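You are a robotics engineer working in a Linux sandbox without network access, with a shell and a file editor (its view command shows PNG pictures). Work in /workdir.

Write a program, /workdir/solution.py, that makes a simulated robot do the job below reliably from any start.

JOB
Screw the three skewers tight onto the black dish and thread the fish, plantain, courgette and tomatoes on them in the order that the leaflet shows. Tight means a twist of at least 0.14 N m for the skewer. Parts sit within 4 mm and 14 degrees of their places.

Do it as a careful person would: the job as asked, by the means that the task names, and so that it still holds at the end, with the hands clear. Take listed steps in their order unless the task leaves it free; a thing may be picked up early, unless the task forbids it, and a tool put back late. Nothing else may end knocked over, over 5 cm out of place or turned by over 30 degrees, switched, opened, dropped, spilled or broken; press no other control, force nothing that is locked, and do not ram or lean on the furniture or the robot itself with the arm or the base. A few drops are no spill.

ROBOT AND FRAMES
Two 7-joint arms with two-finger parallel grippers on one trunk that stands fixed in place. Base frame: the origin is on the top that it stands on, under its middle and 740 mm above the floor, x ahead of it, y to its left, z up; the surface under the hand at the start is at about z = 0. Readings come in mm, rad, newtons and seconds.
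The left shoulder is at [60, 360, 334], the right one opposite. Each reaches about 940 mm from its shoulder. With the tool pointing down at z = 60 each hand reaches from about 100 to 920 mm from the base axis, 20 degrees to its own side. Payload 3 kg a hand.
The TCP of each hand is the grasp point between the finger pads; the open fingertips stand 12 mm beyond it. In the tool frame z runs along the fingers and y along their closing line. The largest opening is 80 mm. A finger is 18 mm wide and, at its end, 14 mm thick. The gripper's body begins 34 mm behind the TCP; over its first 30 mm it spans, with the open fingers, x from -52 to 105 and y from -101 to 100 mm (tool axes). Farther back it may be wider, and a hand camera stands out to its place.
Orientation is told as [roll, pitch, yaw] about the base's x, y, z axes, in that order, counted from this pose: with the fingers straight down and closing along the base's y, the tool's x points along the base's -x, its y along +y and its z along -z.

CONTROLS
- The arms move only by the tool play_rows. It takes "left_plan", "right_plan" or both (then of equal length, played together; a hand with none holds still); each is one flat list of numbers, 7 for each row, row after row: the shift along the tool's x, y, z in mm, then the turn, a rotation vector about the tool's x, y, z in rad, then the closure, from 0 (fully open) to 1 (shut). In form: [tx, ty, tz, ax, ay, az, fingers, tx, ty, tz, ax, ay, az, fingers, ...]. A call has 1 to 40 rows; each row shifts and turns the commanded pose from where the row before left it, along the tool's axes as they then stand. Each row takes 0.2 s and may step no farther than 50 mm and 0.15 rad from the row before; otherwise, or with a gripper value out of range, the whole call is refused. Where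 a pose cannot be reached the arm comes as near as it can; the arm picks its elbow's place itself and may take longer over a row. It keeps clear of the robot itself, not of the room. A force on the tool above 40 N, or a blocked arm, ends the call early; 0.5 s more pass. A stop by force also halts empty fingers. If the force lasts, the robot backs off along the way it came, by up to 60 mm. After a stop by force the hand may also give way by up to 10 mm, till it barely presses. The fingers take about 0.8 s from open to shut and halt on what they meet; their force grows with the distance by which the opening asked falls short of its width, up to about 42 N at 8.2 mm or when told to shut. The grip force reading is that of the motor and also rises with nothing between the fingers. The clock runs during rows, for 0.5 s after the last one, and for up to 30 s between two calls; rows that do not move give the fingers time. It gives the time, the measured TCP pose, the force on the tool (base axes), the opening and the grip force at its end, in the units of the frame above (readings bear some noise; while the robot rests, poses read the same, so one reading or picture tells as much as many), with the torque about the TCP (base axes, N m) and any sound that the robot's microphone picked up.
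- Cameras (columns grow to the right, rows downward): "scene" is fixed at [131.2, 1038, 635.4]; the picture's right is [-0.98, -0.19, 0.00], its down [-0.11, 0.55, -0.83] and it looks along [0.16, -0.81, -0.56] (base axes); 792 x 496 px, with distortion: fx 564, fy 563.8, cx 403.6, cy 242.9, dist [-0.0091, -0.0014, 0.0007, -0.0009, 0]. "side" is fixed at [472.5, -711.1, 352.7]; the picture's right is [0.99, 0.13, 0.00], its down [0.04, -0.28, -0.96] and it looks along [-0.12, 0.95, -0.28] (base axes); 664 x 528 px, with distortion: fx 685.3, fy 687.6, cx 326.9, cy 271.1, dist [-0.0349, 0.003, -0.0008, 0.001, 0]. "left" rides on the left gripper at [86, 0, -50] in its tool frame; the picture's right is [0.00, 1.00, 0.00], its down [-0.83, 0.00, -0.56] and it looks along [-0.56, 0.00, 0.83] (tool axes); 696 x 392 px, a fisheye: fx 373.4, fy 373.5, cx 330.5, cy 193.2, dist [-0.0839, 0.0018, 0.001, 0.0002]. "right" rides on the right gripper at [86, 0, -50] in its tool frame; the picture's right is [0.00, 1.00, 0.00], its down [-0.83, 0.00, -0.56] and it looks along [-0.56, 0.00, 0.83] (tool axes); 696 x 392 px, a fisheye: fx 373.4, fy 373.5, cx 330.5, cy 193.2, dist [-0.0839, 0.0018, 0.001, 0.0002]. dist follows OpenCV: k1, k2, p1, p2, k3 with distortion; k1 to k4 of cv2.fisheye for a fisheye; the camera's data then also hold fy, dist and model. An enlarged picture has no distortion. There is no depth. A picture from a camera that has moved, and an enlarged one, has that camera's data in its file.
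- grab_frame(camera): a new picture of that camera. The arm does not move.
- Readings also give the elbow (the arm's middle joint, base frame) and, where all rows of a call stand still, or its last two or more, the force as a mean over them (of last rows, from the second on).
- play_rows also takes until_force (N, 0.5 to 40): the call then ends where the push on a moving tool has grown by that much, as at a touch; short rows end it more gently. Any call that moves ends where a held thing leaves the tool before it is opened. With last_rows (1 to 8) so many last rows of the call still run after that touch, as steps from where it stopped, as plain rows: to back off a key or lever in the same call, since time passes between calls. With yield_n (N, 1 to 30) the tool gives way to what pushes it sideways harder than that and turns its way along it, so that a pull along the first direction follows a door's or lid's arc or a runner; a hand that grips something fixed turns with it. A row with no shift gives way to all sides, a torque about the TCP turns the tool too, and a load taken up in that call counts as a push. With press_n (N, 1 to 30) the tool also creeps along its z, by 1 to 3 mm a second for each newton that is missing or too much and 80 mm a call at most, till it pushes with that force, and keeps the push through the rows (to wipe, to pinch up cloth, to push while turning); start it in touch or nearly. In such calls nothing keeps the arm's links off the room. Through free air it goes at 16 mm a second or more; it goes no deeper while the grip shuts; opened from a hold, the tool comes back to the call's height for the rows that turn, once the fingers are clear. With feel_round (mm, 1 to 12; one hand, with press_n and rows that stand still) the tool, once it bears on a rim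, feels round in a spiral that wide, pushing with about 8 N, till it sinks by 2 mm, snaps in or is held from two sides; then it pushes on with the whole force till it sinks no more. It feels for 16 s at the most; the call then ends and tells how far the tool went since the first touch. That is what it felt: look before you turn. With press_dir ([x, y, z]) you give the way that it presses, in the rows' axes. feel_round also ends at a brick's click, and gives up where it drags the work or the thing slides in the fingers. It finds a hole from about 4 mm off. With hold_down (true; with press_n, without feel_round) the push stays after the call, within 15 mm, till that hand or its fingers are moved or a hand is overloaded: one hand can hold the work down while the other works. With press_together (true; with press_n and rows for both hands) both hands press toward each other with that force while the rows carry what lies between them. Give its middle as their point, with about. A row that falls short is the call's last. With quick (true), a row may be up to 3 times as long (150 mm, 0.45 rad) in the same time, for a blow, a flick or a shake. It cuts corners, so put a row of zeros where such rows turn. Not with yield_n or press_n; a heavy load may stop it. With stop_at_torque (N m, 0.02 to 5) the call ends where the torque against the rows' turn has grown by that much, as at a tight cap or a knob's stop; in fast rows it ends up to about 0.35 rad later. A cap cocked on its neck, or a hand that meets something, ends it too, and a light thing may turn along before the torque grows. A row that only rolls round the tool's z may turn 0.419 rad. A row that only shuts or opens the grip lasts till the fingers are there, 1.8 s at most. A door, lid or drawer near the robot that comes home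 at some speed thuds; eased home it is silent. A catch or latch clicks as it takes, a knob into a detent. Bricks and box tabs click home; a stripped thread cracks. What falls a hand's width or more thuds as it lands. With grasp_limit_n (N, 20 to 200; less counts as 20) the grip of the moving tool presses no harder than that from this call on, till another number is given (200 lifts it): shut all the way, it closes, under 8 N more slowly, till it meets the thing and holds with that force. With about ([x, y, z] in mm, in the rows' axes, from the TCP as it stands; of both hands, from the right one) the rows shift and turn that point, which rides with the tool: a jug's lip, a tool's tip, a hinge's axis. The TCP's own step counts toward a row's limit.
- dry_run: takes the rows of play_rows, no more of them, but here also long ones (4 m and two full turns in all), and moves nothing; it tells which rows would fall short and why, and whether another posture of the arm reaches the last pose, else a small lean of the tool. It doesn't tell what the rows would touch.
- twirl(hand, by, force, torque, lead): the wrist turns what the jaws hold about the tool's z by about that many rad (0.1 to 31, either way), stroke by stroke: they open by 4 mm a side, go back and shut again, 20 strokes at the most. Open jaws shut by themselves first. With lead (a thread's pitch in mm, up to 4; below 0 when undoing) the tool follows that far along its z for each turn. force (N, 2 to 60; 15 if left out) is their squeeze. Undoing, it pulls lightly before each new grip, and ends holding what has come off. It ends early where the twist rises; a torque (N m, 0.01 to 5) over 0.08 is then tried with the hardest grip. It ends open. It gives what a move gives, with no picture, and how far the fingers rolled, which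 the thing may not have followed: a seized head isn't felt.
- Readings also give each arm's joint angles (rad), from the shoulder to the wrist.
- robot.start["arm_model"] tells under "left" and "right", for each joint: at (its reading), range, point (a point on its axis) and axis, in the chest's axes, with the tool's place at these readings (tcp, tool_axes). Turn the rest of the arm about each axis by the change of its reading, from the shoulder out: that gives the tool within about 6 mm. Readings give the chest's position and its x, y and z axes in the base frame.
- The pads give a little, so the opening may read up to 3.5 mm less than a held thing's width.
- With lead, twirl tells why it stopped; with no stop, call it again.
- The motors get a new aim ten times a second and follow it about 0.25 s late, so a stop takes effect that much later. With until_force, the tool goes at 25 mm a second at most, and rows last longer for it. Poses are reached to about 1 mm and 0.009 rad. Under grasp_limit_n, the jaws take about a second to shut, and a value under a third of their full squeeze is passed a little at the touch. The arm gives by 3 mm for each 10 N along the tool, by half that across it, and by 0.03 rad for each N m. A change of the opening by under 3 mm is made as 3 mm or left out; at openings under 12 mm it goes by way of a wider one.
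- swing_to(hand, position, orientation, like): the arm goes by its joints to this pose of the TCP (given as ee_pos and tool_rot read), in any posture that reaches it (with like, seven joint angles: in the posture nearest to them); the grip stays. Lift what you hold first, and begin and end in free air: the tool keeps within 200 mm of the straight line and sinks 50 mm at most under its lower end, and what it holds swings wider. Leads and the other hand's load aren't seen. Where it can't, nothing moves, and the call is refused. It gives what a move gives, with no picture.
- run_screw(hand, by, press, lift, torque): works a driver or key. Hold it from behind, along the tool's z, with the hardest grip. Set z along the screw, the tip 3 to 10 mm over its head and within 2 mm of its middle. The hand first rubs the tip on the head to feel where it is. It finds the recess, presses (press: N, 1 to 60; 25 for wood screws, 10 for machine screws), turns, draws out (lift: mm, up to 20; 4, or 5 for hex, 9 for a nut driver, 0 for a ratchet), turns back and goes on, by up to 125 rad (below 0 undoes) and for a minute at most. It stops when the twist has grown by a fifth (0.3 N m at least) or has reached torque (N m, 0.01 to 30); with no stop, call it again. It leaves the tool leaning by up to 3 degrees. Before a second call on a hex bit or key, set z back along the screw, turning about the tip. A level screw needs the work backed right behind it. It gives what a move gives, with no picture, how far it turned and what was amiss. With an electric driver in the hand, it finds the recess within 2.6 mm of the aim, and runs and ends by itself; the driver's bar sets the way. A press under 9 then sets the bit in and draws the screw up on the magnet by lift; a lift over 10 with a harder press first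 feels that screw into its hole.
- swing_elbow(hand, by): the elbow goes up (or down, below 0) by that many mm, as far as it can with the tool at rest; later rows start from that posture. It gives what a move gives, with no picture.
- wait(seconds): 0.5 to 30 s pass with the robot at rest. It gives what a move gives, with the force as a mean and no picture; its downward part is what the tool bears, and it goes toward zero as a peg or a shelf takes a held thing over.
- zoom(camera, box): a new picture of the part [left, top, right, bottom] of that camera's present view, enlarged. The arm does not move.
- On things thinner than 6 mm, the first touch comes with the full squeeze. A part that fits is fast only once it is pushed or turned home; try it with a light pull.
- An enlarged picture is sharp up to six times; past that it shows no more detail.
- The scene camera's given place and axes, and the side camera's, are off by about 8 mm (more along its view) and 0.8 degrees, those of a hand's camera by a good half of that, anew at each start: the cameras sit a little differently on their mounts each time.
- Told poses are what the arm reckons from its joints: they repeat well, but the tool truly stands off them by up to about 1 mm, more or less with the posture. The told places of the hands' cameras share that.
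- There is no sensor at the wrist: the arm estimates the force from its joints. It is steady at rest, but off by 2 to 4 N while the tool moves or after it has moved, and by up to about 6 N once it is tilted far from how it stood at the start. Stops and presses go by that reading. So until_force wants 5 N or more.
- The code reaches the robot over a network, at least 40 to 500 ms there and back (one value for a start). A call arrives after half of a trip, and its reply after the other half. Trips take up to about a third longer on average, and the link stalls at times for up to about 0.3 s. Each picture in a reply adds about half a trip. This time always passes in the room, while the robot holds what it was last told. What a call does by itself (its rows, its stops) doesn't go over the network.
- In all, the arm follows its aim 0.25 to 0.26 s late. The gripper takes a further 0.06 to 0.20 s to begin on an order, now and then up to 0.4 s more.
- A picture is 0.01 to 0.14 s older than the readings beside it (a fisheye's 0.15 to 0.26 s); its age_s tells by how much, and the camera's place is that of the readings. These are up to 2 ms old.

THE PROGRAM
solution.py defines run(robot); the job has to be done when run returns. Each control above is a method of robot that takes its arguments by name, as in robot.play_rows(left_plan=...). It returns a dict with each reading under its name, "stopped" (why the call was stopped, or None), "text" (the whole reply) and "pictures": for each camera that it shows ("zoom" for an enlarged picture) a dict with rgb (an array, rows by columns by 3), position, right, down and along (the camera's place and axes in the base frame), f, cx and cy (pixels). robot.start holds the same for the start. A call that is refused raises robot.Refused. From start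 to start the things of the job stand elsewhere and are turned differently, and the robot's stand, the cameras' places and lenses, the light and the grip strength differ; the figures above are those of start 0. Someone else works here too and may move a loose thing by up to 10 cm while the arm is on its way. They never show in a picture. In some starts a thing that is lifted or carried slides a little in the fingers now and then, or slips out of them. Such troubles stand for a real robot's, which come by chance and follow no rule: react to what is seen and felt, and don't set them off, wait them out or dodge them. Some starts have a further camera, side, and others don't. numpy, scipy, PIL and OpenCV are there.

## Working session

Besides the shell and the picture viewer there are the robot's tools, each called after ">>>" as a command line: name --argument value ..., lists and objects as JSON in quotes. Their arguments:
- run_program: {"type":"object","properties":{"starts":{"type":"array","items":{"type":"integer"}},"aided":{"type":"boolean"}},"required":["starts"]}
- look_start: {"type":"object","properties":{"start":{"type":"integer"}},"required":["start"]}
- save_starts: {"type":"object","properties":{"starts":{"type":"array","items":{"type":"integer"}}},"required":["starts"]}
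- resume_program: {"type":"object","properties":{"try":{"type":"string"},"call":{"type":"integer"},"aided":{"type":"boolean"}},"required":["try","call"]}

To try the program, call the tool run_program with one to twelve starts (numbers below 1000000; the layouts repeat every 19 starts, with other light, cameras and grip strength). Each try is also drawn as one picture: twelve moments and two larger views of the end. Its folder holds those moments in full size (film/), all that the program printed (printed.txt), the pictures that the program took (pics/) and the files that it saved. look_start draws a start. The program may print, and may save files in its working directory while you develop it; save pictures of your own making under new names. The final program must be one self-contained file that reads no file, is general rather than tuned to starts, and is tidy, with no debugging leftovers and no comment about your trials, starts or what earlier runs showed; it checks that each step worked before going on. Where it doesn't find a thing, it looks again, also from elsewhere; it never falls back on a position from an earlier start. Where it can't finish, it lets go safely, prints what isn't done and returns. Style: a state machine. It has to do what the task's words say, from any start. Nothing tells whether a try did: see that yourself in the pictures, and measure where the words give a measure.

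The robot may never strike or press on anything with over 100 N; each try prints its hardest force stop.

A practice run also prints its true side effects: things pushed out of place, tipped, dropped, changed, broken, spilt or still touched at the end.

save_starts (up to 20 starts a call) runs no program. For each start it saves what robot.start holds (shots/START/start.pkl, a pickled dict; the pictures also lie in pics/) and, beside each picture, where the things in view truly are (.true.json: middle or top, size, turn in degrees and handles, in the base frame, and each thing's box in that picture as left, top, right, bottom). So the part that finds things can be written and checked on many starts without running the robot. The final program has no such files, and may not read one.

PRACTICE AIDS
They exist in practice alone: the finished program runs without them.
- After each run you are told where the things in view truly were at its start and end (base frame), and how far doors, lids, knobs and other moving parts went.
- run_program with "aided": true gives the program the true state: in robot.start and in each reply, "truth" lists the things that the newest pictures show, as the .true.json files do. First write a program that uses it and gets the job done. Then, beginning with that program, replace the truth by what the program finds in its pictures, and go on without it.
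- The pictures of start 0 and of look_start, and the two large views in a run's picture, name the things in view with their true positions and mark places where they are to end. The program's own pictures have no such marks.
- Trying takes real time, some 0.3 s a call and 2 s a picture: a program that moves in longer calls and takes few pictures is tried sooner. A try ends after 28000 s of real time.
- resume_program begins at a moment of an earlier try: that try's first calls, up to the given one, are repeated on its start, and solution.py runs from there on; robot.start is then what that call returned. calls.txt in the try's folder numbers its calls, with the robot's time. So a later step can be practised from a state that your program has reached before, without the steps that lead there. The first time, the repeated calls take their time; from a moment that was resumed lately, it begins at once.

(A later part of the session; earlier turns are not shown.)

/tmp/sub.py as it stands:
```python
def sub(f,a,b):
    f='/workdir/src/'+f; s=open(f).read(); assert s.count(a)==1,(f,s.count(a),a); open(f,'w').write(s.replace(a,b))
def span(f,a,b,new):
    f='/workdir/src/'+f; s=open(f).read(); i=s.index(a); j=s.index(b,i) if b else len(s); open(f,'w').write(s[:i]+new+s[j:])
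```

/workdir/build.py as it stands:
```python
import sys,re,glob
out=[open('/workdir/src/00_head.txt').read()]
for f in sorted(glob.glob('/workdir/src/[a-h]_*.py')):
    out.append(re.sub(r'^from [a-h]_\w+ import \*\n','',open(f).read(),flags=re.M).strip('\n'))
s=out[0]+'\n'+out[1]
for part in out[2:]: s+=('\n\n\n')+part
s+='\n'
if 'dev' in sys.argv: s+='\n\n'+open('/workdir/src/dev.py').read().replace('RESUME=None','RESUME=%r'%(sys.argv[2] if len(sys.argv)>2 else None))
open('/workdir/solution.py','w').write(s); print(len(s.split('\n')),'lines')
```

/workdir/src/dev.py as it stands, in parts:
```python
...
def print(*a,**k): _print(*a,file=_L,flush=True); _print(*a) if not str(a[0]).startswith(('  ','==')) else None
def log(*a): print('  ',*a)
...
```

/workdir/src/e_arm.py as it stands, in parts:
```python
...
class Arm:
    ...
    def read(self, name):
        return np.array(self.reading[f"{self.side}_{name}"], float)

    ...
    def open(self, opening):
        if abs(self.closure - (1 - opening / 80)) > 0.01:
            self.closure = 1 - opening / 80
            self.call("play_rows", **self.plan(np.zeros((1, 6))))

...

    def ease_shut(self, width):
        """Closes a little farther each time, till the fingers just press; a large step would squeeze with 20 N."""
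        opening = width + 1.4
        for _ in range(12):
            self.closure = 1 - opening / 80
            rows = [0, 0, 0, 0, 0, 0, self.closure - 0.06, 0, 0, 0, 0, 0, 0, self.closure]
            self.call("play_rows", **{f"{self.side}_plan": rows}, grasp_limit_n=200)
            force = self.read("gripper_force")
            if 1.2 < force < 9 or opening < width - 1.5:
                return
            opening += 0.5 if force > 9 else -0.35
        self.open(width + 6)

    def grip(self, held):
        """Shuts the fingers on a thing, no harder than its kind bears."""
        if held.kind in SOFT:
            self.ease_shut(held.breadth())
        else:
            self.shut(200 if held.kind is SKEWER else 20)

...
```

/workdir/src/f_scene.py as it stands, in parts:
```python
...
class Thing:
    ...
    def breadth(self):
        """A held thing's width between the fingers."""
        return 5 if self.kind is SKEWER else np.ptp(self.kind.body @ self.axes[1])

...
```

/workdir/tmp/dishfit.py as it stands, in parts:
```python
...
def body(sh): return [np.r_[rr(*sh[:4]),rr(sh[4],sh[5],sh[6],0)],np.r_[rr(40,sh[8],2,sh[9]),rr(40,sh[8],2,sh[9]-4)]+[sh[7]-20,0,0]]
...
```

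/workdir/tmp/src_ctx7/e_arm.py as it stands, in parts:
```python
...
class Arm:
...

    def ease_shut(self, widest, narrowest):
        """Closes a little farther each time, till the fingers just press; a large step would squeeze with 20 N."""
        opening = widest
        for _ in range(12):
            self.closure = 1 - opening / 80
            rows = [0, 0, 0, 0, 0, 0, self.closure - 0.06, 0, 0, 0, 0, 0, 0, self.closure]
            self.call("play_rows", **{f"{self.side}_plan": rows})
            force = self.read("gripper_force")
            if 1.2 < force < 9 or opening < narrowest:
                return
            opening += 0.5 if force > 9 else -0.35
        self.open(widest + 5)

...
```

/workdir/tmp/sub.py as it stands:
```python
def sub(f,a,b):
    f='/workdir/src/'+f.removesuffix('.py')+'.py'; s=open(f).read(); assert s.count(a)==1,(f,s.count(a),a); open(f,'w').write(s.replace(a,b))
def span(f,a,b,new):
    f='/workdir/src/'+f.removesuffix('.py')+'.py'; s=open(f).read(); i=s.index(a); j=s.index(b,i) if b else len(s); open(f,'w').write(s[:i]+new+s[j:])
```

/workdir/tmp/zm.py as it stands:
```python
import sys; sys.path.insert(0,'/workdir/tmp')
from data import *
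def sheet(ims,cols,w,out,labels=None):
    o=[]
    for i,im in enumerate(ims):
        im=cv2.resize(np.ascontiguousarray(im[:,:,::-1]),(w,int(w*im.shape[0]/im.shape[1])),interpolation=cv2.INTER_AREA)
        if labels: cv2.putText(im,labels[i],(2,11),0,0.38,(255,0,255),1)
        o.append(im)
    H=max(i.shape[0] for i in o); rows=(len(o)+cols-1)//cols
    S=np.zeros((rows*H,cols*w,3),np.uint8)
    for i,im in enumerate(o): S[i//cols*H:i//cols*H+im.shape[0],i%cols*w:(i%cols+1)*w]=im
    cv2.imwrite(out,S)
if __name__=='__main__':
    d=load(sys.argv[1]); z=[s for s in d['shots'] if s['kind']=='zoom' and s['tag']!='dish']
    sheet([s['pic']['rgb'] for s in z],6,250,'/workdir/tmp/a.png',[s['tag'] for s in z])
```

```bash
cd /workdir && tmp/f 053_start48 319 1200 | grep "eased\|askew\|straighten\|miss\|set_down\|stopped" | cut -c1-110
```

```text
 askew 29 dish -6 err [-0.9 -0.9 0 ] tilt 0 yaw -121.0
== #358 t=732 straighten right 'plantain', [193, 237, 11], 0
 askew -7 dish -6 err [-0.1 -1.5 0 ] tilt 0 yaw -156.0
 eased 4 33.6 33.99 33.9 1.8
 askew -22 dish -6 err [-1.5 -0.3 0 ] tilt 0 yaw -28.0
== #416 t=810 straighten right 'fish', [342, 119, 25], 2
 eased 10 35.4 33.66 33.7 0.7
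 askew 1 dish -6 err [-2.8 1.2 0 ] tilt 0 yaw -6.0
 eased 7 33.6 32.94 32.4 5.6
 askew 19 dish -6 err [-0.5 -0.4 0 ] tilt 0 yaw 13.0
== #489 t=913 straighten right 'fish', [266, 65, 25], 0
 eased 9 34.3 32.94 32.1 5.6
 askew -1 dish -6 err [0.8 -1.1 0 ] tilt 0 yaw -9.0
 eased 3 31.7 32.38 32.4 1.3
 eased 6 31.7 31.37 31.5 2.0
 askew -36 dish -6 err [-1.6 1.5 0 ] tilt 0 yaw 177.0
== #717 t=1199 straighten left 'plantain', [432, 272, 11], 1
 askew -18 dish -6 err [-0.7 -0.2 0 ] tilt 0 yaw -169.0
== #734 t=1225 straighten left 'plantain', [432, 272, 11], 1
 askew -2 dish -6 err [-0.9 0 0 ] tilt 0 yaw -153.0
 eased 6 33.6 33.29 33.5 1.3
 askew 22 dish -6 err [-1.5 1.4 0 ] tilt 0 yaw 16.0
== #802 t=1317 straighten left 'fish', [432, 181, 25], 1
 eased 10 35.2 33.44 33.5 0.8
 askew -1 dish -6 err [-1.7 -0.6 0 ] tilt 0 yaw -8.0
 askew 24 dish -6 err [-2.2 0.4 0 ] tilt 0 yaw -53.0
== #867 t=1405 straighten left 'plantain', [253, 313, 11], 2
 askew -4 dish -6 err [-2.1 1.5 0 ] tilt 0 yaw -80.0
== #902 t=1455 miss right 'tomato', [180, -403, 14], 0
 eased 2 31.7 32.77 31.9 4.0
== #924 t=1484 set_down right 'tomato', [179, -404, 14], 0
 eased 2 31.7 32.73 31.7 5.0
```

```bash
cd /workdir && ls runs/053_start48 | grep -v '^st_'; cat tmp/yaws.py; python build.py dev
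```

```text
calls.txt
film
film.png
log.txt
pics
printed.txt
shots.pkl
solution.py
import pickle,sys,glob,numpy as np
# yaw history of threaded fish and plantains relative to the dish
for r in [x for a in sys.argv[1:] for x in sorted(glob.glob('/workdir/runs/'+a))]:
    H={}
    try: S=pickle.load(open(r+'/shots.pkl','rb'))
    except Exception: continue
    for s in S:
        if s['dish'] is None: continue
        x,y,a=s['dish']
        for t in s['truth']:
            k=t['name'][:4]
            if k not in('fish','plan') or t['centre'][2]>125 or t['centre'][2]<40: continue
            d=np.array(t['centre'][:2])-[x,y]; u=d@[np.cos(a),np.sin(a)]/73.5; w=d@[-np.sin(a),np.cos(a)]
            if abs(w)>5 or abs(u-round(u))>.07 or abs(u)>1.1: continue
            m=72 if k=='plan' else 180; e=int(round((t['yaw']-np.degrees(a)+m/2)%m-m/2)); h=H.setdefault((k,round(u)+1),[])
            if not h or abs(h[-1][0]-e)>2: h.append((e,s['n'],int(t['centre'][2])))
    print(r[-11:],' | '.join('%s%d@%d:'%(k[0][0],k[1],h[-1][2])+','.join('%d'%e+('#%d'%n if i else '') for i,(e,n,z) in enumerate(h)) for k,h in sorted(H.items())))
2143 lines
```

>>> run_program --starts '[57,49,50,52]' --aided true

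```text
start 57: the program ran to its end; ended at 1313 s after 789 calls; force stops 0; side effects: none; picture: runs/054_start57/film.png
truly, at the start (base frame, mm): skewer dish middle [351.0, 189.0, 15.0], turned -87.0 degrees; plantain slice middle [210.0, 182.0, 11.0], turned -19.0 degrees; fish chunk middle [332.0, 566.0, 25.0], turned -36.0 degrees; courgette slice middle [547.0, -141.0, 9.0], turned 56.0 degrees; cherry tomato middle [177.0, -16.0, 14.0], turned -35.0 degrees; courgette slice middle [250.0, -138.0, 9.0], turned 88.0 degrees; cherry tomato middle [476.0, 126.0, 14.0], turned -15.0 degrees; plantain slice middle [180.0, 246.0, 11.0], turned 16.0 degrees; fish chunk middle [225.0, 442.0, 25.0], turned -53.0 degrees; fish chunk middle [210.0, 583.0, 25.0], turned -78.0 degrees; courgette slice middle [516.0, 60.0, 9.0], turned 60.0 degrees; cherry tomato middle [455.0, 185.0, 14.0], turned 117.0 degrees; plantain slice middle [388.0, 398.0, 23.0], turned -11.0 degrees; skewer middle [322.0, -184.0, 85.0], turned -85.0 degrees; skewer middle [396.0, -178.0, 85.0], turned -85.0 degrees; skewer middle [471.0, -172.0, 85.0], turned -85.0 degrees
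truly, at the end (base frame, mm): skewer dish middle [355.0, 188.0, 15.0], turned -88.0 degrees; plantain slice middle [354.0, 200.0, 92.0], turned 127.0 degrees; fish chunk middle [357.0, 126.0, 49.0], turned -91.0 degrees; courgette slice middle [352.0, 275.0, 91.0], turned 100.0 degrees; cherry tomato middle [353.0, 275.0, 113.0], turned 54.0 degrees; courgette slice middle [356.0, 125.0, 70.0], turned 39.0 degrees; cherry tomato middle [357.0, 125.0, 92.0], turned -21.0 degrees; plantain slice middle [357.0, 126.0, 117.0], turned -17.0 degrees; fish chunk middle [355.0, 199.0, 115.0], turned -89.0 degrees; fish chunk middle [353.0, 276.0, 70.0], turned -83.0 degrees; courgette slice middle [355.0, 200.0, 45.0], turned 46.0 degrees; cherry tomato middle [354.0, 200.0, 67.0], turned 23.0 degrees; plantain slice middle [353.0, 275.0, 47.0], turned 51.0 degrees; skewer middle [355.0, 200.0, 91.0], turned -55.0 degrees; skewer middle [353.0, 275.0, 91.0], turned 65.0 degrees; skewer middle [357.0, 125.0, 91.0], turned -54.0 degrees

start 49: the program ran to its end; ended at 1421 s after 815 calls; force stops 0; side effects: none; picture: runs/054_start49/film.png
truly, at the start (base frame, mm): skewer dish middle [327.0, -14.0, 15.0], turned -85.0 degrees; plantain slice middle [192.0, -64.0, 11.0], turned 29.0 degrees; fish chunk middle [335.0, 257.0, 25.0], turned -30.0 degrees; courgette slice middle [327.0, -242.0, 21.0], turned 84.0 degrees; cherry tomato middle [193.0, -163.0, 14.0], turned 0.0 degrees; courgette slice middle [186.0, -252.0, 9.0], turned -61.0 degrees; cherry tomato middle [521.0, -238.0, 14.0], turned -39.0 degrees; plantain slice middle [187.0, 33.0, 11.0], turned -147.0 degrees; fish chunk middle [218.0, 382.0, 13.0], turned 29.0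 degrees; fish chunk middle [342.0, 394.0, 13.0], turned 5.0 degrees; courgette slice middle [210.0, -403.0, 9.0], turned -2.0 degrees; cherry tomato middle [489.0, -102.0, 14.0], turned 118.0 degrees; plantain slice middle [491.0, 162.0, 17.0], turned 53.0 degrees; skewer middle [269.0, -351.0, 85.0], turned -86.0 degrees; skewer middle [344.0, -346.0, 85.0], turned -86.0 degrees; skewer middle [419.0, -341.0, 85.0], turned -86.0 degrees
truly, at the end (base frame, mm): skewer dish middle [329.0, -16.0, 15.0], turned -86.0 degrees; plantain slice middle [333.0, -78.0, 117.0], turned 59.0 degrees; fish chunk middle [333.0, -78.0, 49.0], turned -91.0 degrees; courgette slice middle [327.0, -3.0, 45.0], turned 156.0 degrees; cherry tomato middle [328.0, -3.0, 67.0], turned 3.0 degrees; courgette slice middle [333.0, -79.0, 70.0], turned -96.0 degrees; cherry tomato middle [323.0, 71.0, 113.0], turned 9.0 degrees; plantain slice middle [323.0, 70.0, 47.0], turned -159.0 degrees; fish chunk middle [327.0, -4.0, 115.0], turned -88.0 degrees; fish chunk middle [323.0, 71.0, 70.0], turned -88.0 degrees; courgette slice middle [323.0, 72.0, 91.0], turned -177.0 degrees; cherry tomato middle [332.0, -79.0, 92.0], turned 103.0 degrees; plantain slice middle [327.0, -3.0, 92.0], turned 63.0 degrees; skewer middle [333.0, -79.0, 91.0], turned -96.0 degrees; skewer middle [322.0, 71.0, 91.0], turned 84.0 degrees; skewer middle [328.0, -4.0, 91.0], turned -24.0 degrees

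start 50: the program ran to its end; ended at 1386 s after 789 calls; force stops 0; side effects: none; picture: runs/054_start50/film.png
truly, at the start (base frame, mm): skewer dish middle [287.0, -2.0, 15.0], turned -77.0 degrees; plantain slice middle [470.0, 111.0, 11.0], turned -82.0 degrees; fish chunk middle [328.0, 293.0, 25.0], turned -65.0 degrees; courgette slice middle [345.0, -426.0, 9.0], turned 96.0 degrees; cherry tomato middle [507.0, -357.0, 14.0], turned 25.0 degrees; courgette slice middle [189.0, -308.0, 9.0], turned 97.0 degrees; cherry tomato middle [337.0, -252.0, 26.0], turned -37.0 degrees; plantain slice middle [416.0, 415.0, 18.0], turned 122.0 degrees; fish chunk middle [270.0, 436.0, 13.0], turned 173.0 degrees; fish chunk middle [336.0, 390.0, 25.0], turned 1.0 degrees; courgette slice middle [489.0, -281.0, 21.0], turned -142.0 degrees; cherry tomato middle [485.0, 13.0, 14.0], turned -54.0 degrees; plantain slice middle [498.0, -68.0, 11.0], turned -45.0 degrees; skewer middle [295.0, -342.0, 85.0], turned -91.0 degrees; skewer middle [370.0, -343.0, 85.0], turned -91.0 degrees; skewer middle [445.0, -343.0, 85.0], turned -91.0 degrees
truly, at the end (base frame, mm): skewer dish middle [287.0, -4.0, 15.0], turned -77.0 degrees; plantain slice middle [285.0, 8.0, 92.0], turned -78.0 degrees; fish chunk middle [267.0, 81.0, 70.0], turned -80.0 degrees; courgette slice middle [300.0, -64.0, 70.0], turned 132.0 degrees; cherry tomato middle [300.0, -64.0, 92.0], turned 79.0 degrees; courgette slice middle [267.0, 82.0, 91.0], turned -115.0 degrees; cherry tomato middle [268.0, 81.0, 113.0], turned -33.0 degrees; plantain slice middle [301.0, -65.0, 117.0], turned 67.0 degrees; fish chunk middle [285.0, 9.0, 115.0], turned -79.0 degrees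; fish chunk middle [301.0, -65.0, 49.0], turned -85.0 degrees; courgette slice middle [284.0, 8.0, 45.0], turned -71.0 degrees; cherry tomato middle [284.0, 7.0, 67.0], turned -57.0 degrees; plantain slice middle [267.0, 81.0, 47.0], turned -6.0 degrees; skewer middle [301.0, -65.0, 91.0], turned -93.0 degrees; skewer middle [267.0, 81.0, 91.0], turned 87.0 degrees; skewer middle [284.0, 8.0, 91.0], turned -66.0 degrees

start 52: the program ran to its end; ended at 1407 s after 812 calls; force stops 0; side effects: none; picture: runs/054_start52/film.png
truly, at the start (base frame, mm): skewer dish middle [308.0, -52.0, 15.0], turned -73.0 degrees; plantain slice middle [189.0, 312.0, 11.0], turned 77.0 degrees; fish chunk middle [405.0, 272.0, 25.0], turned 7.0 degrees; courgette slice middle [191.0, -244.0, 9.0], turned 18.0 degrees; cherry tomato middle [353.0, -474.0, 14.0], turned 33.0 degrees; courgette slice middle [192.0, -427.0, 9.0], turned -162.0 degrees; cherry tomato middle [442.0, -6.0, 14.0], turned -52.0 degrees; plantain slice middle [496.0, 224.0, 16.0], turned -91.0 degrees; fish chunk middle [185.0, 137.0, 13.0], turned 109.0 degrees; fish chunk middle [328.0, 358.0, 13.0], turned -37.0 degrees; courgette slice middle [526.0, -19.0, 9.0], turned 120.0 degrees; cherry tomato middle [511.0, -343.0, 14.0], turned 69.0 degrees; plantain slice middle [338.0, 189.0, 23.0], turned 134.0 degrees; skewer middle [280.0, -395.0, 85.0], turned -90.0 degrees; skewer middle [355.0, -395.0, 85.0], turned -90.0 degrees; skewer middle [430.0, -395.0, 85.0], turned -90.0 degrees
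truly, at the end (base frame, mm): skewer dish middle [308.0, -48.0, 15.0], turned -74.0 degrees; plantain slice middle [325.0, -109.0, 117.0], turned -2.0 degrees; fish chunk middle [285.0, 35.0, 70.0], turned -77.0 degrees; courgette slice middle [326.0, -109.0, 70.0], turned -47.0 degrees; cherry tomato middle [285.0, 35.0, 113.0], turned 165.0 degrees; courgette slice middle [284.0, 36.0, 91.0], turned 49.0 degrees; cherry tomato middle [305.0, -36.0, 67.0], turned -52.0 degrees; plantain slice middle [305.0, -36.0, 92.0], turned 69.0 degrees; fish chunk middle [325.0, -108.0, 49.0], turned -72.0 degrees; fish chunk middle [305.0, -37.0, 115.0], turned -75.0 degrees; courgette slice middle [305.0, -36.0, 45.0], turned 135.0 degrees; cherry tomato middle [326.0, -109.0, 92.0], turned 114.0 degrees; plantain slice middle [284.0, 35.0, 47.0], turned 141.0 degrees; skewer middle [325.0, -109.0, 91.0], turned -90.0 degrees; skewer middle [284.0, 35.0, 91.0], turned -29.0 degrees; skewer middle [305.0, -37.0, 91.0], turned -31.0 degrees
```

```bash
cd /workdir && wc -l solution.py && grep -h "straighten\|miss \|recover\|set_down\|make_room\|REFUSED" runs/054_*/log.txt | cut -c1-100 | head -20; python tmp/yaws.py '054_*'; df -h /workdir | tail -1
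```

```text
2142 solution.py
== #758 t=1339 cpu=40 set_down left ('fish', array([220., 383.,  13.]), 1)
054_start49 f0@70:0 | f1@115:-2 | f2@49:-5 | p0@47:-1 | p1@92:5 | p2@117:1
054_start50 f0@70:-2 | f1@115:-2 | f2@49:-8 | p0@47:-1 | p1@92:-1 | p2@117:0
054_start52 f0@70:-3 | f1@115:-1 | f2@49:2 | p0@47:-1 | p1@92:-1 | p2@117:0
054_start57 f0@70:5 | f1@115:-1 | f2@49:-2 | p0@47:-5 | p1@92:0 | p2@117:0
/dev/vda        252G   13G   69G  16% /
```

>>> run_program --starts '[53,54,55,56]' --aided true

```text
start 53: the program ran to its end; ended at 1518 s after 838 calls; force stops 0; side effects: none; picture: runs/055_start53/film.png
truly, at the start (base frame, mm): skewer dish middle [335.0, 88.0, 15.0], turned -90.0 degrees; plantain slice middle [202.0, 454.0, 11.0], turned -113.0 degrees; fish chunk middle [493.0, 295.0, 18.0], turned -176.0 degrees; courgette slice middle [441.0, 162.0, 9.0], turned -155.0 degrees; cherry tomato middle [472.0, 35.0, 14.0], turned -145.0 degrees; courgette slice middle [307.0, -146.0, 21.0], turned 166.0 degrees; cherry tomato middle [206.0, 35.0, 14.0], turned -80.0 degrees; plantain slice middle [212.0, 157.0, 11.0], turned -127.0 degrees; fish chunk middle [236.0, 348.0, 25.0], turned 33.0 degrees; fish chunk middle [313.0, 331.0, 25.0], turned -26.0 degrees; courgette slice middle [178.0, -232.0, 9.0], turned -117.0 degrees; cherry tomato middle [194.0, -35.0, 14.0], turned 32.0 degrees; plantain slice middle [318.0, 394.0, 23.0], turned 177.0 degrees; skewer middle [305.0, -262.0, 85.0], turned -101.0 degrees; skewer middle [378.0, -277.0, 85.0], turned -101.0 degrees; skewer middle [452.0, -292.0, 85.0], turned -101.0 degrees
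truly, at the end (base frame, mm): skewer dish middle [336.0, 84.0, 15.0], turned -90.0 degrees; plantain slice middle [336.0, 21.0, 117.0], turned 52.0 degrees; fish chunk middle [337.0, 22.0, 49.0], turned -91.0 degrees; courgette slice middle [335.0, 96.0, 45.0], turned -132.0 degrees; cherry tomato middle [337.0, 96.0, 67.0], turned -159.0 degrees; courgette slice middle [335.0, 22.0, 70.0], turned -169.0 degrees; cherry tomato middle [336.0, 171.0, 113.0], turned -52.0 degrees; plantain slice middle [335.0, 172.0, 47.0], turned -165.0 degrees; fish chunk middle [336.0, 97.0, 115.0], turned -86.0 degrees; fish chunk middle [337.0, 172.0, 70.0], turned -89.0 degrees; courgette slice middle [337.0, 171.0, 91.0], turned -165.0 degrees; cherry tomato middle [336.0, 21.0, 92.0], turned 57.0 degrees; plantain slice middle [336.0, 96.0, 92.0], turned 125.0 degrees; skewer middle [336.0, 21.0, 91.0], turned -178.0 degrees; skewer middle [336.0, 171.0, 91.0], turned -57.0 degrees; skewer middle [336.0, 96.0, 91.0], turned -57.0 degrees
locate: the skewer is not where it was

start 54: the program ran to its end; ended at 1312 s after 798 calls; force stops 0; side effects: none; picture: runs/055_start54/film.png
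truly, at the start (base frame, mm): skewer dish middle [377.0, 2.0, 15.0], turned -88.0 degrees; plantain slice middle [329.0, 234.0, 23.0], turned 174.0 degrees; fish chunk middle [481.0, 71.0, 13.0], turned 177.0 degrees; courgette slice middle [516.0, -331.0, 9.0], turned 167.0 degrees; cherry tomato middle [207.0, -205.0, 14.0], turned 111.0 degrees; courgette slice middle [463.0, -433.0, 9.0], turned -108.0 degrees; cherry tomato middle [500.0, -184.0, 14.0], turned -174.0 degrees; plantain slice middle [181.0, 88.0, 11.0], turned -6.0 degrees; fish chunk middle [223.0, 169.0, 25.0], turned 141.0 degrees; fish chunk middle [451.0, 186.0, 13.0], turned -119.0 degrees; courgette slice middle [443.0, -174.0, 21.0], turned -4.0 degrees; cherry tomato middle [352.0, -200.0, 26.0], turned 17.0 degrees; plantain slice middle [439.0, 252.0, 18.0], turned 62.0 degrees; skewer middle [280.0, -345.0, 85.0], turned -90.0 degrees; skewer middle [355.0, -345.0, 85.0], turned -90.0 degrees; skewer middle [430.0, -345.0, 85.0], turned -90.0 degrees
truly, at the end (base frame, mm): skewer dish middle [378.0, 7.0, 15.0], turned -88.0 degrees; plantain slice middle [380.0, -56.0, 117.0], turned 54.0 degrees; fish chunk middle [380.0, -56.0, 49.0], turned -85.0 degrees; courgette slice middle [376.0, 93.0, 91.0], turned -141.0 degrees; cherry tomato middle [375.0, 94.0, 113.0], turned -127.0 degrees; courgette slice middle [381.0, -56.0, 70.0], turned -1.0 degrees; cherry tomato middle [377.0, 18.0, 67.0], turned -152.0 degrees; plantain slice middle [376.0, 93.0, 47.0], turned -16.0 degrees; fish chunk middle [375.0, 93.0, 70.0], turned -83.0 degrees; fish chunk middle [377.0, 18.0, 115.0], turned -86.0 degrees; courgette slice middle [378.0, 20.0, 45.0], turned 37.0 degrees; cherry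 tomato middle [379.0, -56.0, 92.0], turned 24.0 degrees; plantain slice middle [377.0, 19.0, 92.0], turned -16.0 degrees; skewer middle [380.0, -56.0, 91.0], turned -134.0 degrees; skewer middle [375.0, 94.0, 91.0], turned 76.0 degrees; skewer middle [378.0, 19.0, 91.0], turned -31.0 degrees

start 55: the program ran to its end; ended at 1724 s after 828 calls; force stops 0; side effects: none; picture: runs/055_start55/film.png
truly, at the start (base frame, mm): skewer dish middle [335.0, -212.0, 15.0], turned -90.0 degrees; plantain slice middle [161.0, 11.0, 23.0], turned -147.0 degrees; fish chunk middle [126.0, 170.0, 25.0], turned 149.0 degrees; courgette slice middle [473.0, -622.0, 9.0], turned 63.0 degrees; cherry tomato middle [177.0, -204.0, 14.0], turned 134.0 degrees; courgette slice middle [400.0, -631.0, 9.0], turned 146.0 degrees; cherry tomato middle [238.0, -244.0, 14.0], turned 176.0 degrees; plantain slice middle [378.0, 96.0, 18.0], turned -88.0 degrees; fish chunk middle [443.0, -97.0, 13.0], turned -110.0 degrees; fish chunk middle [260.0, 223.0, 19.0], turned 152.0 degrees; courgette slice middle [154.0, -569.0, 16.0], turned 99.0 degrees; cherry tomato middle [516.0, -206.0, 14.0], turned -72.0 degrees; plantain slice middle [439.0, -169.0, 11.0], turned -63.0 degrees; skewer middle [213.0, -538.0, 85.0], turned -89.0 degrees; skewer middle [288.0, -537.0, 85.0], turned -89.0 degrees; skewer middle [363.0, -537.0, 85.0], turned -89.0 degrees
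truly, at the end (base frame, mm): skewer dish middle [337.0, -215.0, 15.0], turned -91.0 degrees; plantain slice middle [337.0, -277.0, 117.0], turned 123.0 degrees; fish chunk middle [337.0, -203.0, 115.0], turned -94.0 degrees; courgette slice middle [337.0, -277.0, 70.0], turned -141.0 degrees; cherry tomato middle [339.0, -129.0, 113.0], turned 147.0 degrees; courgette slice middle [338.0, -202.0, 45.0], turned -145.0 degrees; cherry tomato middle [337.0, -278.0, 92.0], turned -168.0 degrees; plantain slice middle [338.0, -203.0, 92.0], turned 125.0 degrees; fish chunk middle [336.0, -278.0, 49.0], turned -96.0 degrees; fish chunk middle [339.0, -127.0, 70.0], turned -100.0 degrees; courgette slice middle [339.0, -127.0, 91.0], turned -152.0 degrees; cherry tomato middle [337.0, -202.0, 67.0], turned -58.0 degrees; plantain slice middle [340.0, -128.0, 47.0], turned -20.0 degrees; skewer middle [336.0, -278.0, 91.0], turned -46.0 degrees; skewer middle [339.0, -128.0, 91.0], turned 0.0 degrees; skewer middle [338.0, -203.0, 91.0], turned -28.0 degrees
align: stopped in row 2 (right hand): the held thing left the tool; the commanded pose is now the measured one

start 56: the program ran to its end; ended at 1634 s after 1113 calls; force stops 0; side effects: none; picture: runs/055_start56/film.png
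truly, at the start (base frame, mm): skewer dish middle [325.0, 82.0, 15.0], turned 2.0 degrees; plantain slice middle [251.0, 294.0, 18.0], turned -81.0 degrees; fish chunk middle [194.0, 347.0, 13.0], turned -104.0 degrees; courgette slice middle [193.0, -63.0, 9.0], turned -37.0 degrees; cherry tomato middle [198.0, -207.0, 14.0], turned 11.0 degrees; courgette slice middle [354.0, -37.0, 21.0], turned 127.0 degrees; cherry tomato middle [592.0, -169.0, 14.0], turned -63.0 degrees; plantain slice middle [306.0, 218.0, 11.0], turned 145.0 degrees; fish chunk middle [268.0, 437.0, 25.0], turned 110.0 degrees; fish chunk middle [493.0, 287.0, 17.0], turned -3.0 degrees; courgette slice middle [413.0, -333.0, 9.0], turned 1.0 degrees; cherry tomato middle [508.0, -306.0, 14.0], turned 58.0 degrees; plantain slice middle [336.0, 501.0, 23.0], turned 102.0 degrees; skewer middle [341.0, -212.0, 85.0], turned -89.0 degrees; skewer middle [416.0, -210.0, 85.0], turned -89.0 degrees; skewer middle [491.0, -209.0, 85.0], turned -89.0 degrees
truly, at the end (base frame, mm): skewer dish middle [326.0, 82.0, 15.0], turned 1.0 degrees; plantain slice middle [388.0, 84.0, 117.0], turned -142.0 degrees; fish chunk middle [239.0, 80.0, 70.0], turned -5.0 degrees; courgette slice middle [388.0, 83.0, 70.0], turned -14.0 degrees; cherry tomato middle [313.0, 82.0, 67.0], turned -36.0 degrees; courgette slice middle [314.0, 82.0, 45.0], turned 140.0 degrees; cherry tomato middle [388.0, 84.0, 92.0], turned -28.0 degrees; plantain slice middle [238.0, 80.0, 47.0], turned 73.0 degrees; fish chunk middle [388.0, 83.0, 49.0], turned 6.0 degrees; fish chunk middle [314.0, 81.0, 115.0], turned -178.0 degrees; courgette slice middle [239.0, 80.0, 91.0], turned 63.0 degrees; cherry tomato middle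 [239.0, 80.0, 113.0], turned -71.0 degrees; plantain slice middle [313.0, 82.0, 92.0], turned 73.0 degrees; skewer middle [314.0, 82.0, 91.0], turned -76.0 degrees; skewer middle [389.0, 83.0, 91.0], turned -77.0 degrees; skewer middle [239.0, 80.0, 91.0], turned -60.0 degrees
pick: stopped in row 4 (right hand): the held thing left the tool; the commanded pose is now the measured one
inspect: the skewer is not on its post
carry: the fish has slipped out of the fingers
inspect: the fish is not on its post
pick: stopped in row 1 (left hand): the held thing left the tool; the commanded pose is now the measured one
align: the tomato has slipped out of the fingers
inspect: the tomato is not on its post
```

```bash
cd /workdir && for r in 055_start53 055_start55 055_start56; do echo $r; grep -n "^[a-z_]*: " runs/$r/log.txt | cut -c1-60; done; python - <<'E'
import re
for r in ('055_start55','055_start56'):
    L=open('/workdir/runs/%s/log.txt'%r).read().split('\n')
    for i,l in enumerate(L):
        if re.match(r'(align|carry|pick): ',l):
            print('-----',r)
            for x in L[i-9:i+2]:
                if not x.startswith('   dish'): print(re.sub(r'F \[[^]]*\] Tz \S+ |array|[()]','',x)[:170])
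E
```

```text
055_start53
10:locate: the skewer is not where it was
055_start55
735:align: stopped in row 2 (right hand): the held thing lef
055_start56
51:pick: stopped in row 4 (right hand): the held thing left 
57:inspect: the skewer is not on its post
198:carry: the fish has slipped out of the fingers
207:inspect: the fish is not on its post
250:pick: stopped in row 1 (left hand): the held thing left 
440:align: the tomato has slipped out of the fingers
446:inspect: the tomato is not on its post
----- 055_start55
   #664 play_rows {} [516.9, -71.9, 59.5] op 33.2 1.4  head pan, tilt: [-0.26, 1.141]
   #665 play_rows {} [516.9, -71.8, 235.0] op 33.2 2.0  head pan, tilt: [-0.26, 1.141]
== #665 t=1439 cpu=38 carry right 'tomato', [525., -60.,  14.], 2
   #666 swing_to {} [335.4, -277.4, 234.8] op 33.2 1.3  head pan, tilt: [-0.26, 1.141]
   descent right [ 336. -277.  134.] yaw 149 lean -15 roll -0 [ 0.6, -0. ,  2.2], [-0.26, -0.  , -0.97]
== #667 t=1443 cpu=39 align right 'tomato', [525., -60.,  14.], 2
   #668 wait {} [335.4, -277.6, 234.8] op 33.2 1.7  head pan, tilt: [-0.26, 1.141]
   #670 play_rows {} [334.5, -276.3, 191.0] op 33.2 1.4 stopped in row 2 right hand: the held thing left the tool; the commanded pose is now the measured one head pan, ti
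align: stopped in row 2 right hand: the held thing left the tool; the commanded pose is now the measured one
== #670 t=1448 cpu=39 recover right 'tomato', [525., -60.,  14.], 2
----- 055_start56
== #129 t=239 cpu=9 locate right 'skewer', [ 415., -209.,   30.], 0
   fit_skewer skewer [ 416.9 -210.2   29.8] d [ 0.6 -0.3  3.2] tilt 0 yaw 0 q 0.90 || err [ 0.9 -0.2 -1.2] tilt 0 yaw -89.0
   resting_pose skewer [ 417.  -209.9   30.5] d [0.1 0.3 0. ] tilt 0 yaw 0 q 0.87 || err [ 1.   0.1 -0.5] tilt 0 yaw -89.0
== #137 t=253 cpu=9 pick right 'skewer', [ 417., -210.,   30.], 0
   descent right [ 417. -210.  133.] yaw 30 lean 0 roll 0 [  0. ,   0. , 102.5], [ 0.,  0., -1.]
   pick skewer [ 415.7 -210.2   30.5] d [-1.3 -0.2  0. ] tilt 0 yaw 0 q 0.68 || err [-0.3 -0.2 -0.5] tilt 0 yaw -89.0
   #144 play_rows {'until_force': 8} [415.7, -210.3, 132.9] op 19.8 0.0  
   #145 play_rows {'grasp_limit_n': 200} [415.8, -210.4, 132.9] op 5.0 37.8  
   #146 play_rows {} [416.3, -210.2, 177.4] op 0.0 30.0 stopped in row 4 right hand: the held thing left the tool; the commanded pose is now the measured one 
pick: stopped in row 4 right hand: the held thing left the tool; the commanded pose is now the measured one
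== #146 t=268 cpu=10 recover right 'skewer', [ 416., -210.,   30.], 0
----- 055_start56
== #413 t=758 cpu=22 locate left 'fish', [495., 288.,  18.], 2
   fit 2 [492.7 287.3  17. ] tilt 89 yaw 180 q 0.90 || err [-0.3  0.3  0. ] tilt 90 yaw -3.0
   fit 3 [492.9 287.1  18. ] tilt 89 yaw -6 q 0.78 || err [-0.1  0.1  1. ] tilt 90 yaw -3.0
== #425 t=770 cpu=22 pick left 'fish', [493., 287.,  18.], 2
   descent left [485. 287.  34.] yaw -93 lean 26 roll 26 [-8.8, -0. , 15.7], [-0.87, -0.  , -0.5 ]
   pick fish [494.1 286.9  18. ] d [ 1.2 -0.1  0. ] tilt 89 yaw -6 q 0.72 || err [ 1.1 -0.1  1. ] tilt 90 yaw -3.0
   #432 play_rows {'until_force': 8} [485.6, 288.3, 35.2] op 52.0 0.2  
   eased 10 37.0 35.24 35.5 0.0
== #446 t=800 cpu=25 carry left 'fish', [493., 287.,  18.], 2
carry: the fish has slipped out of the fingers
== #448 t=802 cpu=25 recover left 'fish', [493., 287.,  18.], 2
----- 055_start56
== #544 t=914 cpu=32 locate left 'tomato', [ 200., -207.,   18.], 1
   fit 2 [ 197.8 -206.    15.8] tilt 2 yaw -1 q 0.98 || err [-0.2  1.   1.8] tilt 0 yaw 11.0
   resting_pose tomato [ 198.2 -206.2   14. ] d [ 0.4 -0.2  0. ] tilt 0 yaw -1 q 0.84 || err [ 0.2  0.8 -0. ] tilt 0 yaw 11.0
== #554 t=926 cpu=33 pick left 'tomato', [ 198., -206.,   14.], 1
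   descent left [ 198. -206.   16.] yaw -106 lean -15 roll 0 [0.5, 0. , 1.9], [-0.26,  0.  , -0.97]
   pick tomato [ 197.7 -207.4   14. ] d [-0.6 -1.2  0. ] tilt 0 yaw -1 q 0.78 || err [-0.3 -0.4 -0. ] tilt 0 yaw 11.0
   #561 play_rows {'until_force': 8} [198.3, -207.2, 15.8] op 47.0 0.1  
   eased 7 31.7 30.98 31.0 2.3
   #569 play_rows {} [199.3, -205.0, 25.1] op 31.0 2.4 stopped in row 1 left hand: the held thing left the tool; the commanded pose is now the measured one 
pick: stopped in row 1 left hand: the held thing left the tool; the commanded pose is now the measured one
== #569 t=947 cpu=33 recover left 'tomato', [ 198., -207.,   14.], 1
----- 055_start56
== #929 t=1404 cpu=61 pick right 'tomato', [ 508., -305.,   14.], 0
   descent right [ 508. -305.   16.] yaw 4 lean -0 roll 0 [0., 0., 2.], [ 0.,  0., -1.]
   pick tomato [ 507.7 -305.9   14. ] d [-0.3 -0.9  0. ] tilt 0 yaw 4 q 0.83 || 
   #936 play_rows {'until_force': 8} [508.2, -305.2, 16.2] op 47.0 0.0  
   eased 1 31.7 33.12 33.5 1.8
== #939 t=1419 cpu=62 carry right 'tomato', [ 508., -306.,   14.], 0
   #940 swing_to {} [241.2, 81.7, 234.9] op 33.0 0.0  heard: thud
   descent right [241.  81. 134.] yaw 61 lean 0 roll 0 [0.4, 0. , 2.1], [ 0.,  0., -1.]
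== #941 t=1422 cpu=62 align right 'tomato', [ 508., -306.,   14.], 0
align: the tomato has slipped out of the fingers
== #944 t=1423 cpu=62 recover right 'tomato', [ 508., -306.,   14.], 0
```

View /workdir/runs/055_start56/film.png

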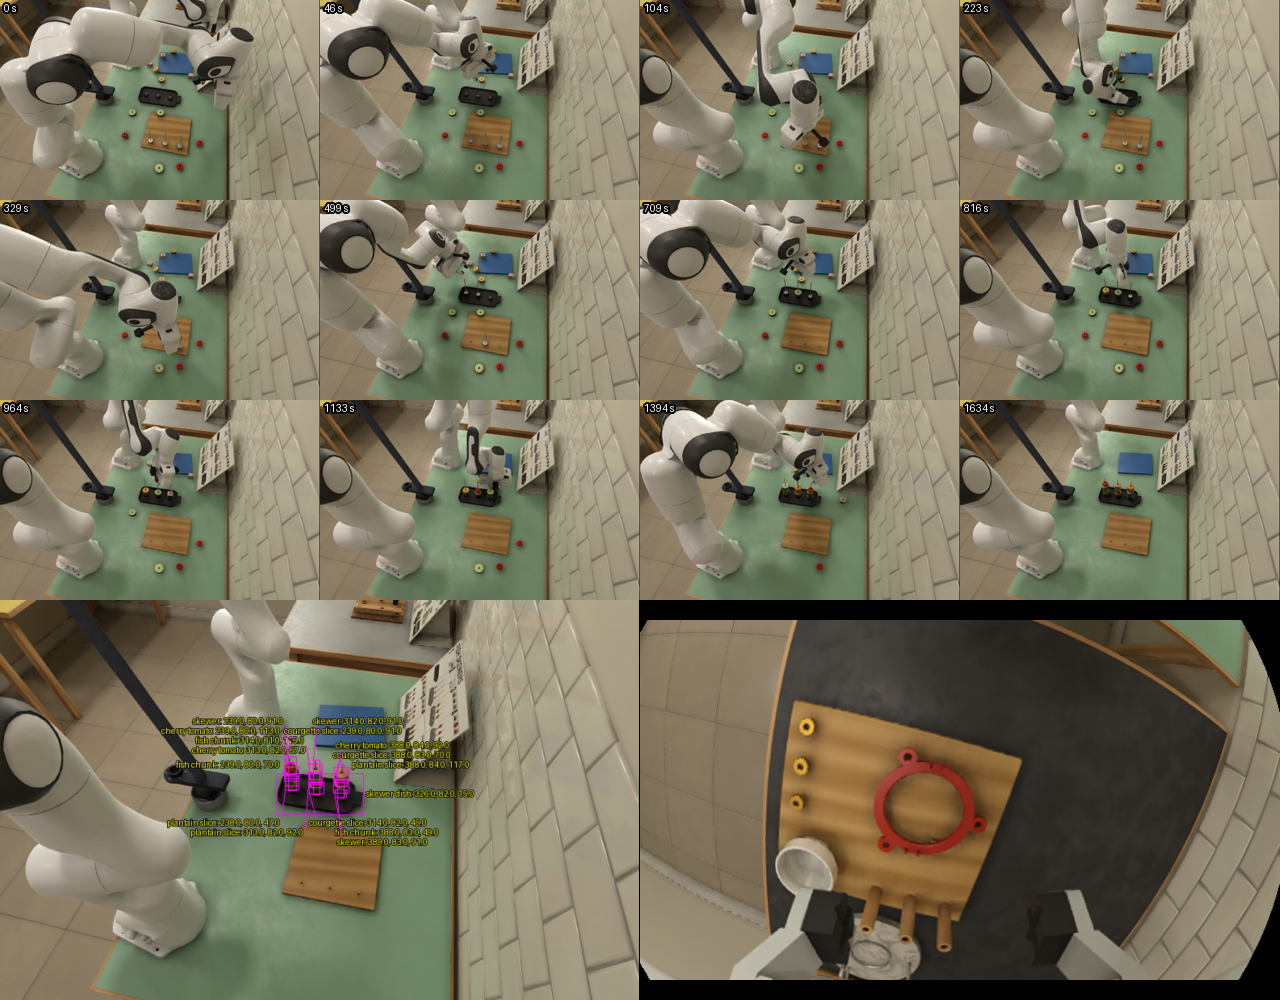

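```bash
cd /workdir && python - <<'E'
import glob,re,collections
rows=[]
for f in sorted(glob.glob('runs/0[3-9]*/log.txt')):
    t=open(f).read(); B=t.split('\n== '); other=len(re.findall(r"#\d+ t=\d+ cpu=\d+ recover \w+ \('(skewer|plantain|courgette)",t))
    for i,b in enumerate(B):
        m=re.match(r"#(\d+) .* pick \w+ \('(tomato|fish)'",b); e=re.search(r'eased (.*)',b)
        if not(m and e): continue
        v=e[1].split(); n=int(v[0]); asked,op,F=map(float,v[-3:])
        nxt=[]
        for c in B[i:i+6]:
            nxt.append(c)
            if re.match(r'#\d+ \S+ \S+ (inspect|choose|locate|survey)',c): break
        s='\n'.join(nxt); lost='slipped' in s or ('left the tool' in s and ' thread ' not in s) or 'did not get' in s
        later=[float(x) for x in re.findall(r'slide \S+ grip \S+ (\S+)',s)]
        d=re.search(r'descent .*array\((\[[^]]*\])',b)
        rows.append((m[2],f[5:-8],m[1],n,asked,op,F,later[:1],lost,other,re.search(r'descent .*?(lean \S+ roll \S+).*?(\[[^]]*\])',b).groups()))
for k in('tomato','fish'):
    R=[r for r in rows if r[0]==k]; print(k,len(R))
    for r in R:
        if r[8] or (r[7] and r[7][0]<0.8): print('  ',*r[1:])
    print('  n=1:',[(r[5],r[6],r[7]) for r in R if r[3]==1])
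E
```

```text
tomato 81
   038_start40 678 4 32.15 32.6 1.4 [] True 1 ('lean 0 roll -0', '[-0., -0.,  2.]')
   041_start44 470 1 33.2 33.4 1.4 [0.4] False 0 ('lean 0 roll 0', '[-0.,  0.,  2.]')
   041_start47 654 3 32.5 32.8 1.4 [] True 1 ('lean 15 roll 0', '[-0.5, -0. ,  1.9]')
   041_start47 719 1 33.2 34.2 1.9 [] True 1 ('lean -15 roll -0', '[ 0.5, -0. ,  1.9]')
   045_start48 756 5 31.8 31.7 1.8 [] True 0 ('lean 48 roll 0', '[-0. , -0. ,  9.5]')
   049_start48 953 1 33.08 33.0 1.4 [] True 0 ('lean 51 roll -0', '[-5. , -0. ,  9.5]')
   055_start55 655 1 33.08 33.2 1.3 [] True 0 ('lean -15 roll 0', '[ 0.5, -0. ,  1.9]')
   055_start56 929 1 33.12 33.5 1.8 [] True 1 ('lean -0 roll 0', '[0., 0., 2.]')
  n=1: [(33.5, 2.0, [1.7]), (32.6, 4.0, [4.2]), (33.4, 1.9, [1.7]), (33.7, 1.7, [1.5]), (33.5, 1.4, [2.0]), (33.4, 1.4, [0.4]), (34.2, 1.9, []), (33.3, 1.4, [1.7]), (32.5, 4.9, [3.9]), (32.5, 5.3, [5.0]), (33.0, 1.4, []), (32.9, 1.5, [2.1]), (33.5, 1.6, [1.6]), (33.4, 1.8, [1.8]), (33.6, 1.5, [1.6]), (33.2, 1.4, [1.0]), (33.6, 1.7, [1.4]), (33.3, 1.9, [1.3]), (33.0, 2.4, [2.0]), (33.2, 1.3, []), (33.5, 1.8, [])]
fish 36
   055_start56 425 10 35.24 35.5 0.0 [] True 1 ('lean 26 roll 26', '[-8.8, -0. , 15.7]')
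  n=1: []
```

```bash
cd /workdir && sed -n 5,16p runs/055_start53/log.txt | cut -c1-330; cd tmp; cat > ed5.py <<'E'
from sub import *
sub('e_arm','def ease_shut(self, width):','def ease_shut(self, widest, narrowest):')
sub('e_arm','''        opening = width + 1.4
        for _ in range(12):''','''        opening = widest
        for _ in range(32):''')
sub('e_arm','opening < width - 1.5:','opening < narrowest:')
sub('e_arm','self.open(width + 6)','self.open(widest + 5)')
sub('e_arm','self.ease_shut(held.breadth())','self.ease_shut(held.breadth() + 1.4, min(held.breadth(), np.ptp(held.kind.body[:, 1])) - 1.5)')
E
python ed5.py; python sh.py 3 520 055_start53:66-80
```

```text
   calibrated right [-1.18  1.85  3.07] [0.24 0.21 0.04] swell -0.61 [335.14  99.16   4.71] [([335.0, 88.0, 15.0], -90.0)]
   calibrated left [ 4.99  0.09 -4.  ] [-0.08  0.08  0.15] swell -0.47 [335.65  99.83   4.71] [([335.0, 88.0, 15.0], -90.0)]
   [('cour', 307, -147), ('toma', 472, 35), ('skew', 378, -276), ('skew', 306, -261), ('fish', 312, 331), ('plan', 320, 396), ('cour', 441, 161), ('skew', 172, -241), ('fish', 494, 295), ('plan', 213, 157), ('toma', 208, 36), ('toma', 195, -37), ('fish', 233, 344), ('plan', 203, 454)]
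== #66 t=109 cpu=5 choose left 
== #66 t=109 cpu=9 locate left ('skewer', array([ 172., -241.,   18.]), 1)
locate: the skewer is not where it was
== #82 t=134 cpu=11 recover left ('skewer', array([ 187., -225.,   18.]), 1)
== #83 t=137 cpu=11 survey left ('skewer', array([ 187., -225.,   18.]), 1)
   POSTURE [-0.18 -0.01 -0.29  1.82 -0.13  2.06 -0.18] [-0.48 -0.01  0.    1.82 -0.13  2.06 -0.19]
   dish [334.99  99.01   4.71] d [ 0.99  2.01 -0.01] q 0.34
   [('cour', 441, 161), ('toma', 471, 33), ('skew', 378, -278), ('fish', 494, 295), ('plan', 213, 157), ('skew', 451, -293), ('fish', 313, 331), ('plan', 320, 393), ('plan', 202, 453), ('cour', 307, -146), ('toma', 200, -38), ('toma', 207, 34), ('skew', 305, -263), ('fish', 232, 352), ('cour', 179, -232)]
== #108 t=175 cpu=13 choose right 
```

```bash
cd /workdir && ls && ls src && wc -l src/* && cat build.py && ls runs | tail -12
```

```text
__pycache__
build.py
lib0.py
pics
runs
shots
solution.py
src
start0
tmp
00_head.txt
__pycache__
a_base.py
c_colour.py
c_view.py
d_things.py
dev.py
e_arm.py
f_scene.py
g_plan.py
h_job.py
      5 src/00_head.txt
      0 src/__pycache__
     88 src/a_base.py
     46 src/c_colour.py
    103 src/c_view.py
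    251 src/d_things.py
    125 src/dev.py
    182 src/e_arm.py
    383 src/f_scene.py
    302 src/g_plan.py
    657 src/h_job.py
   2142 totalwc: src/__pycache__: Is a directory
```

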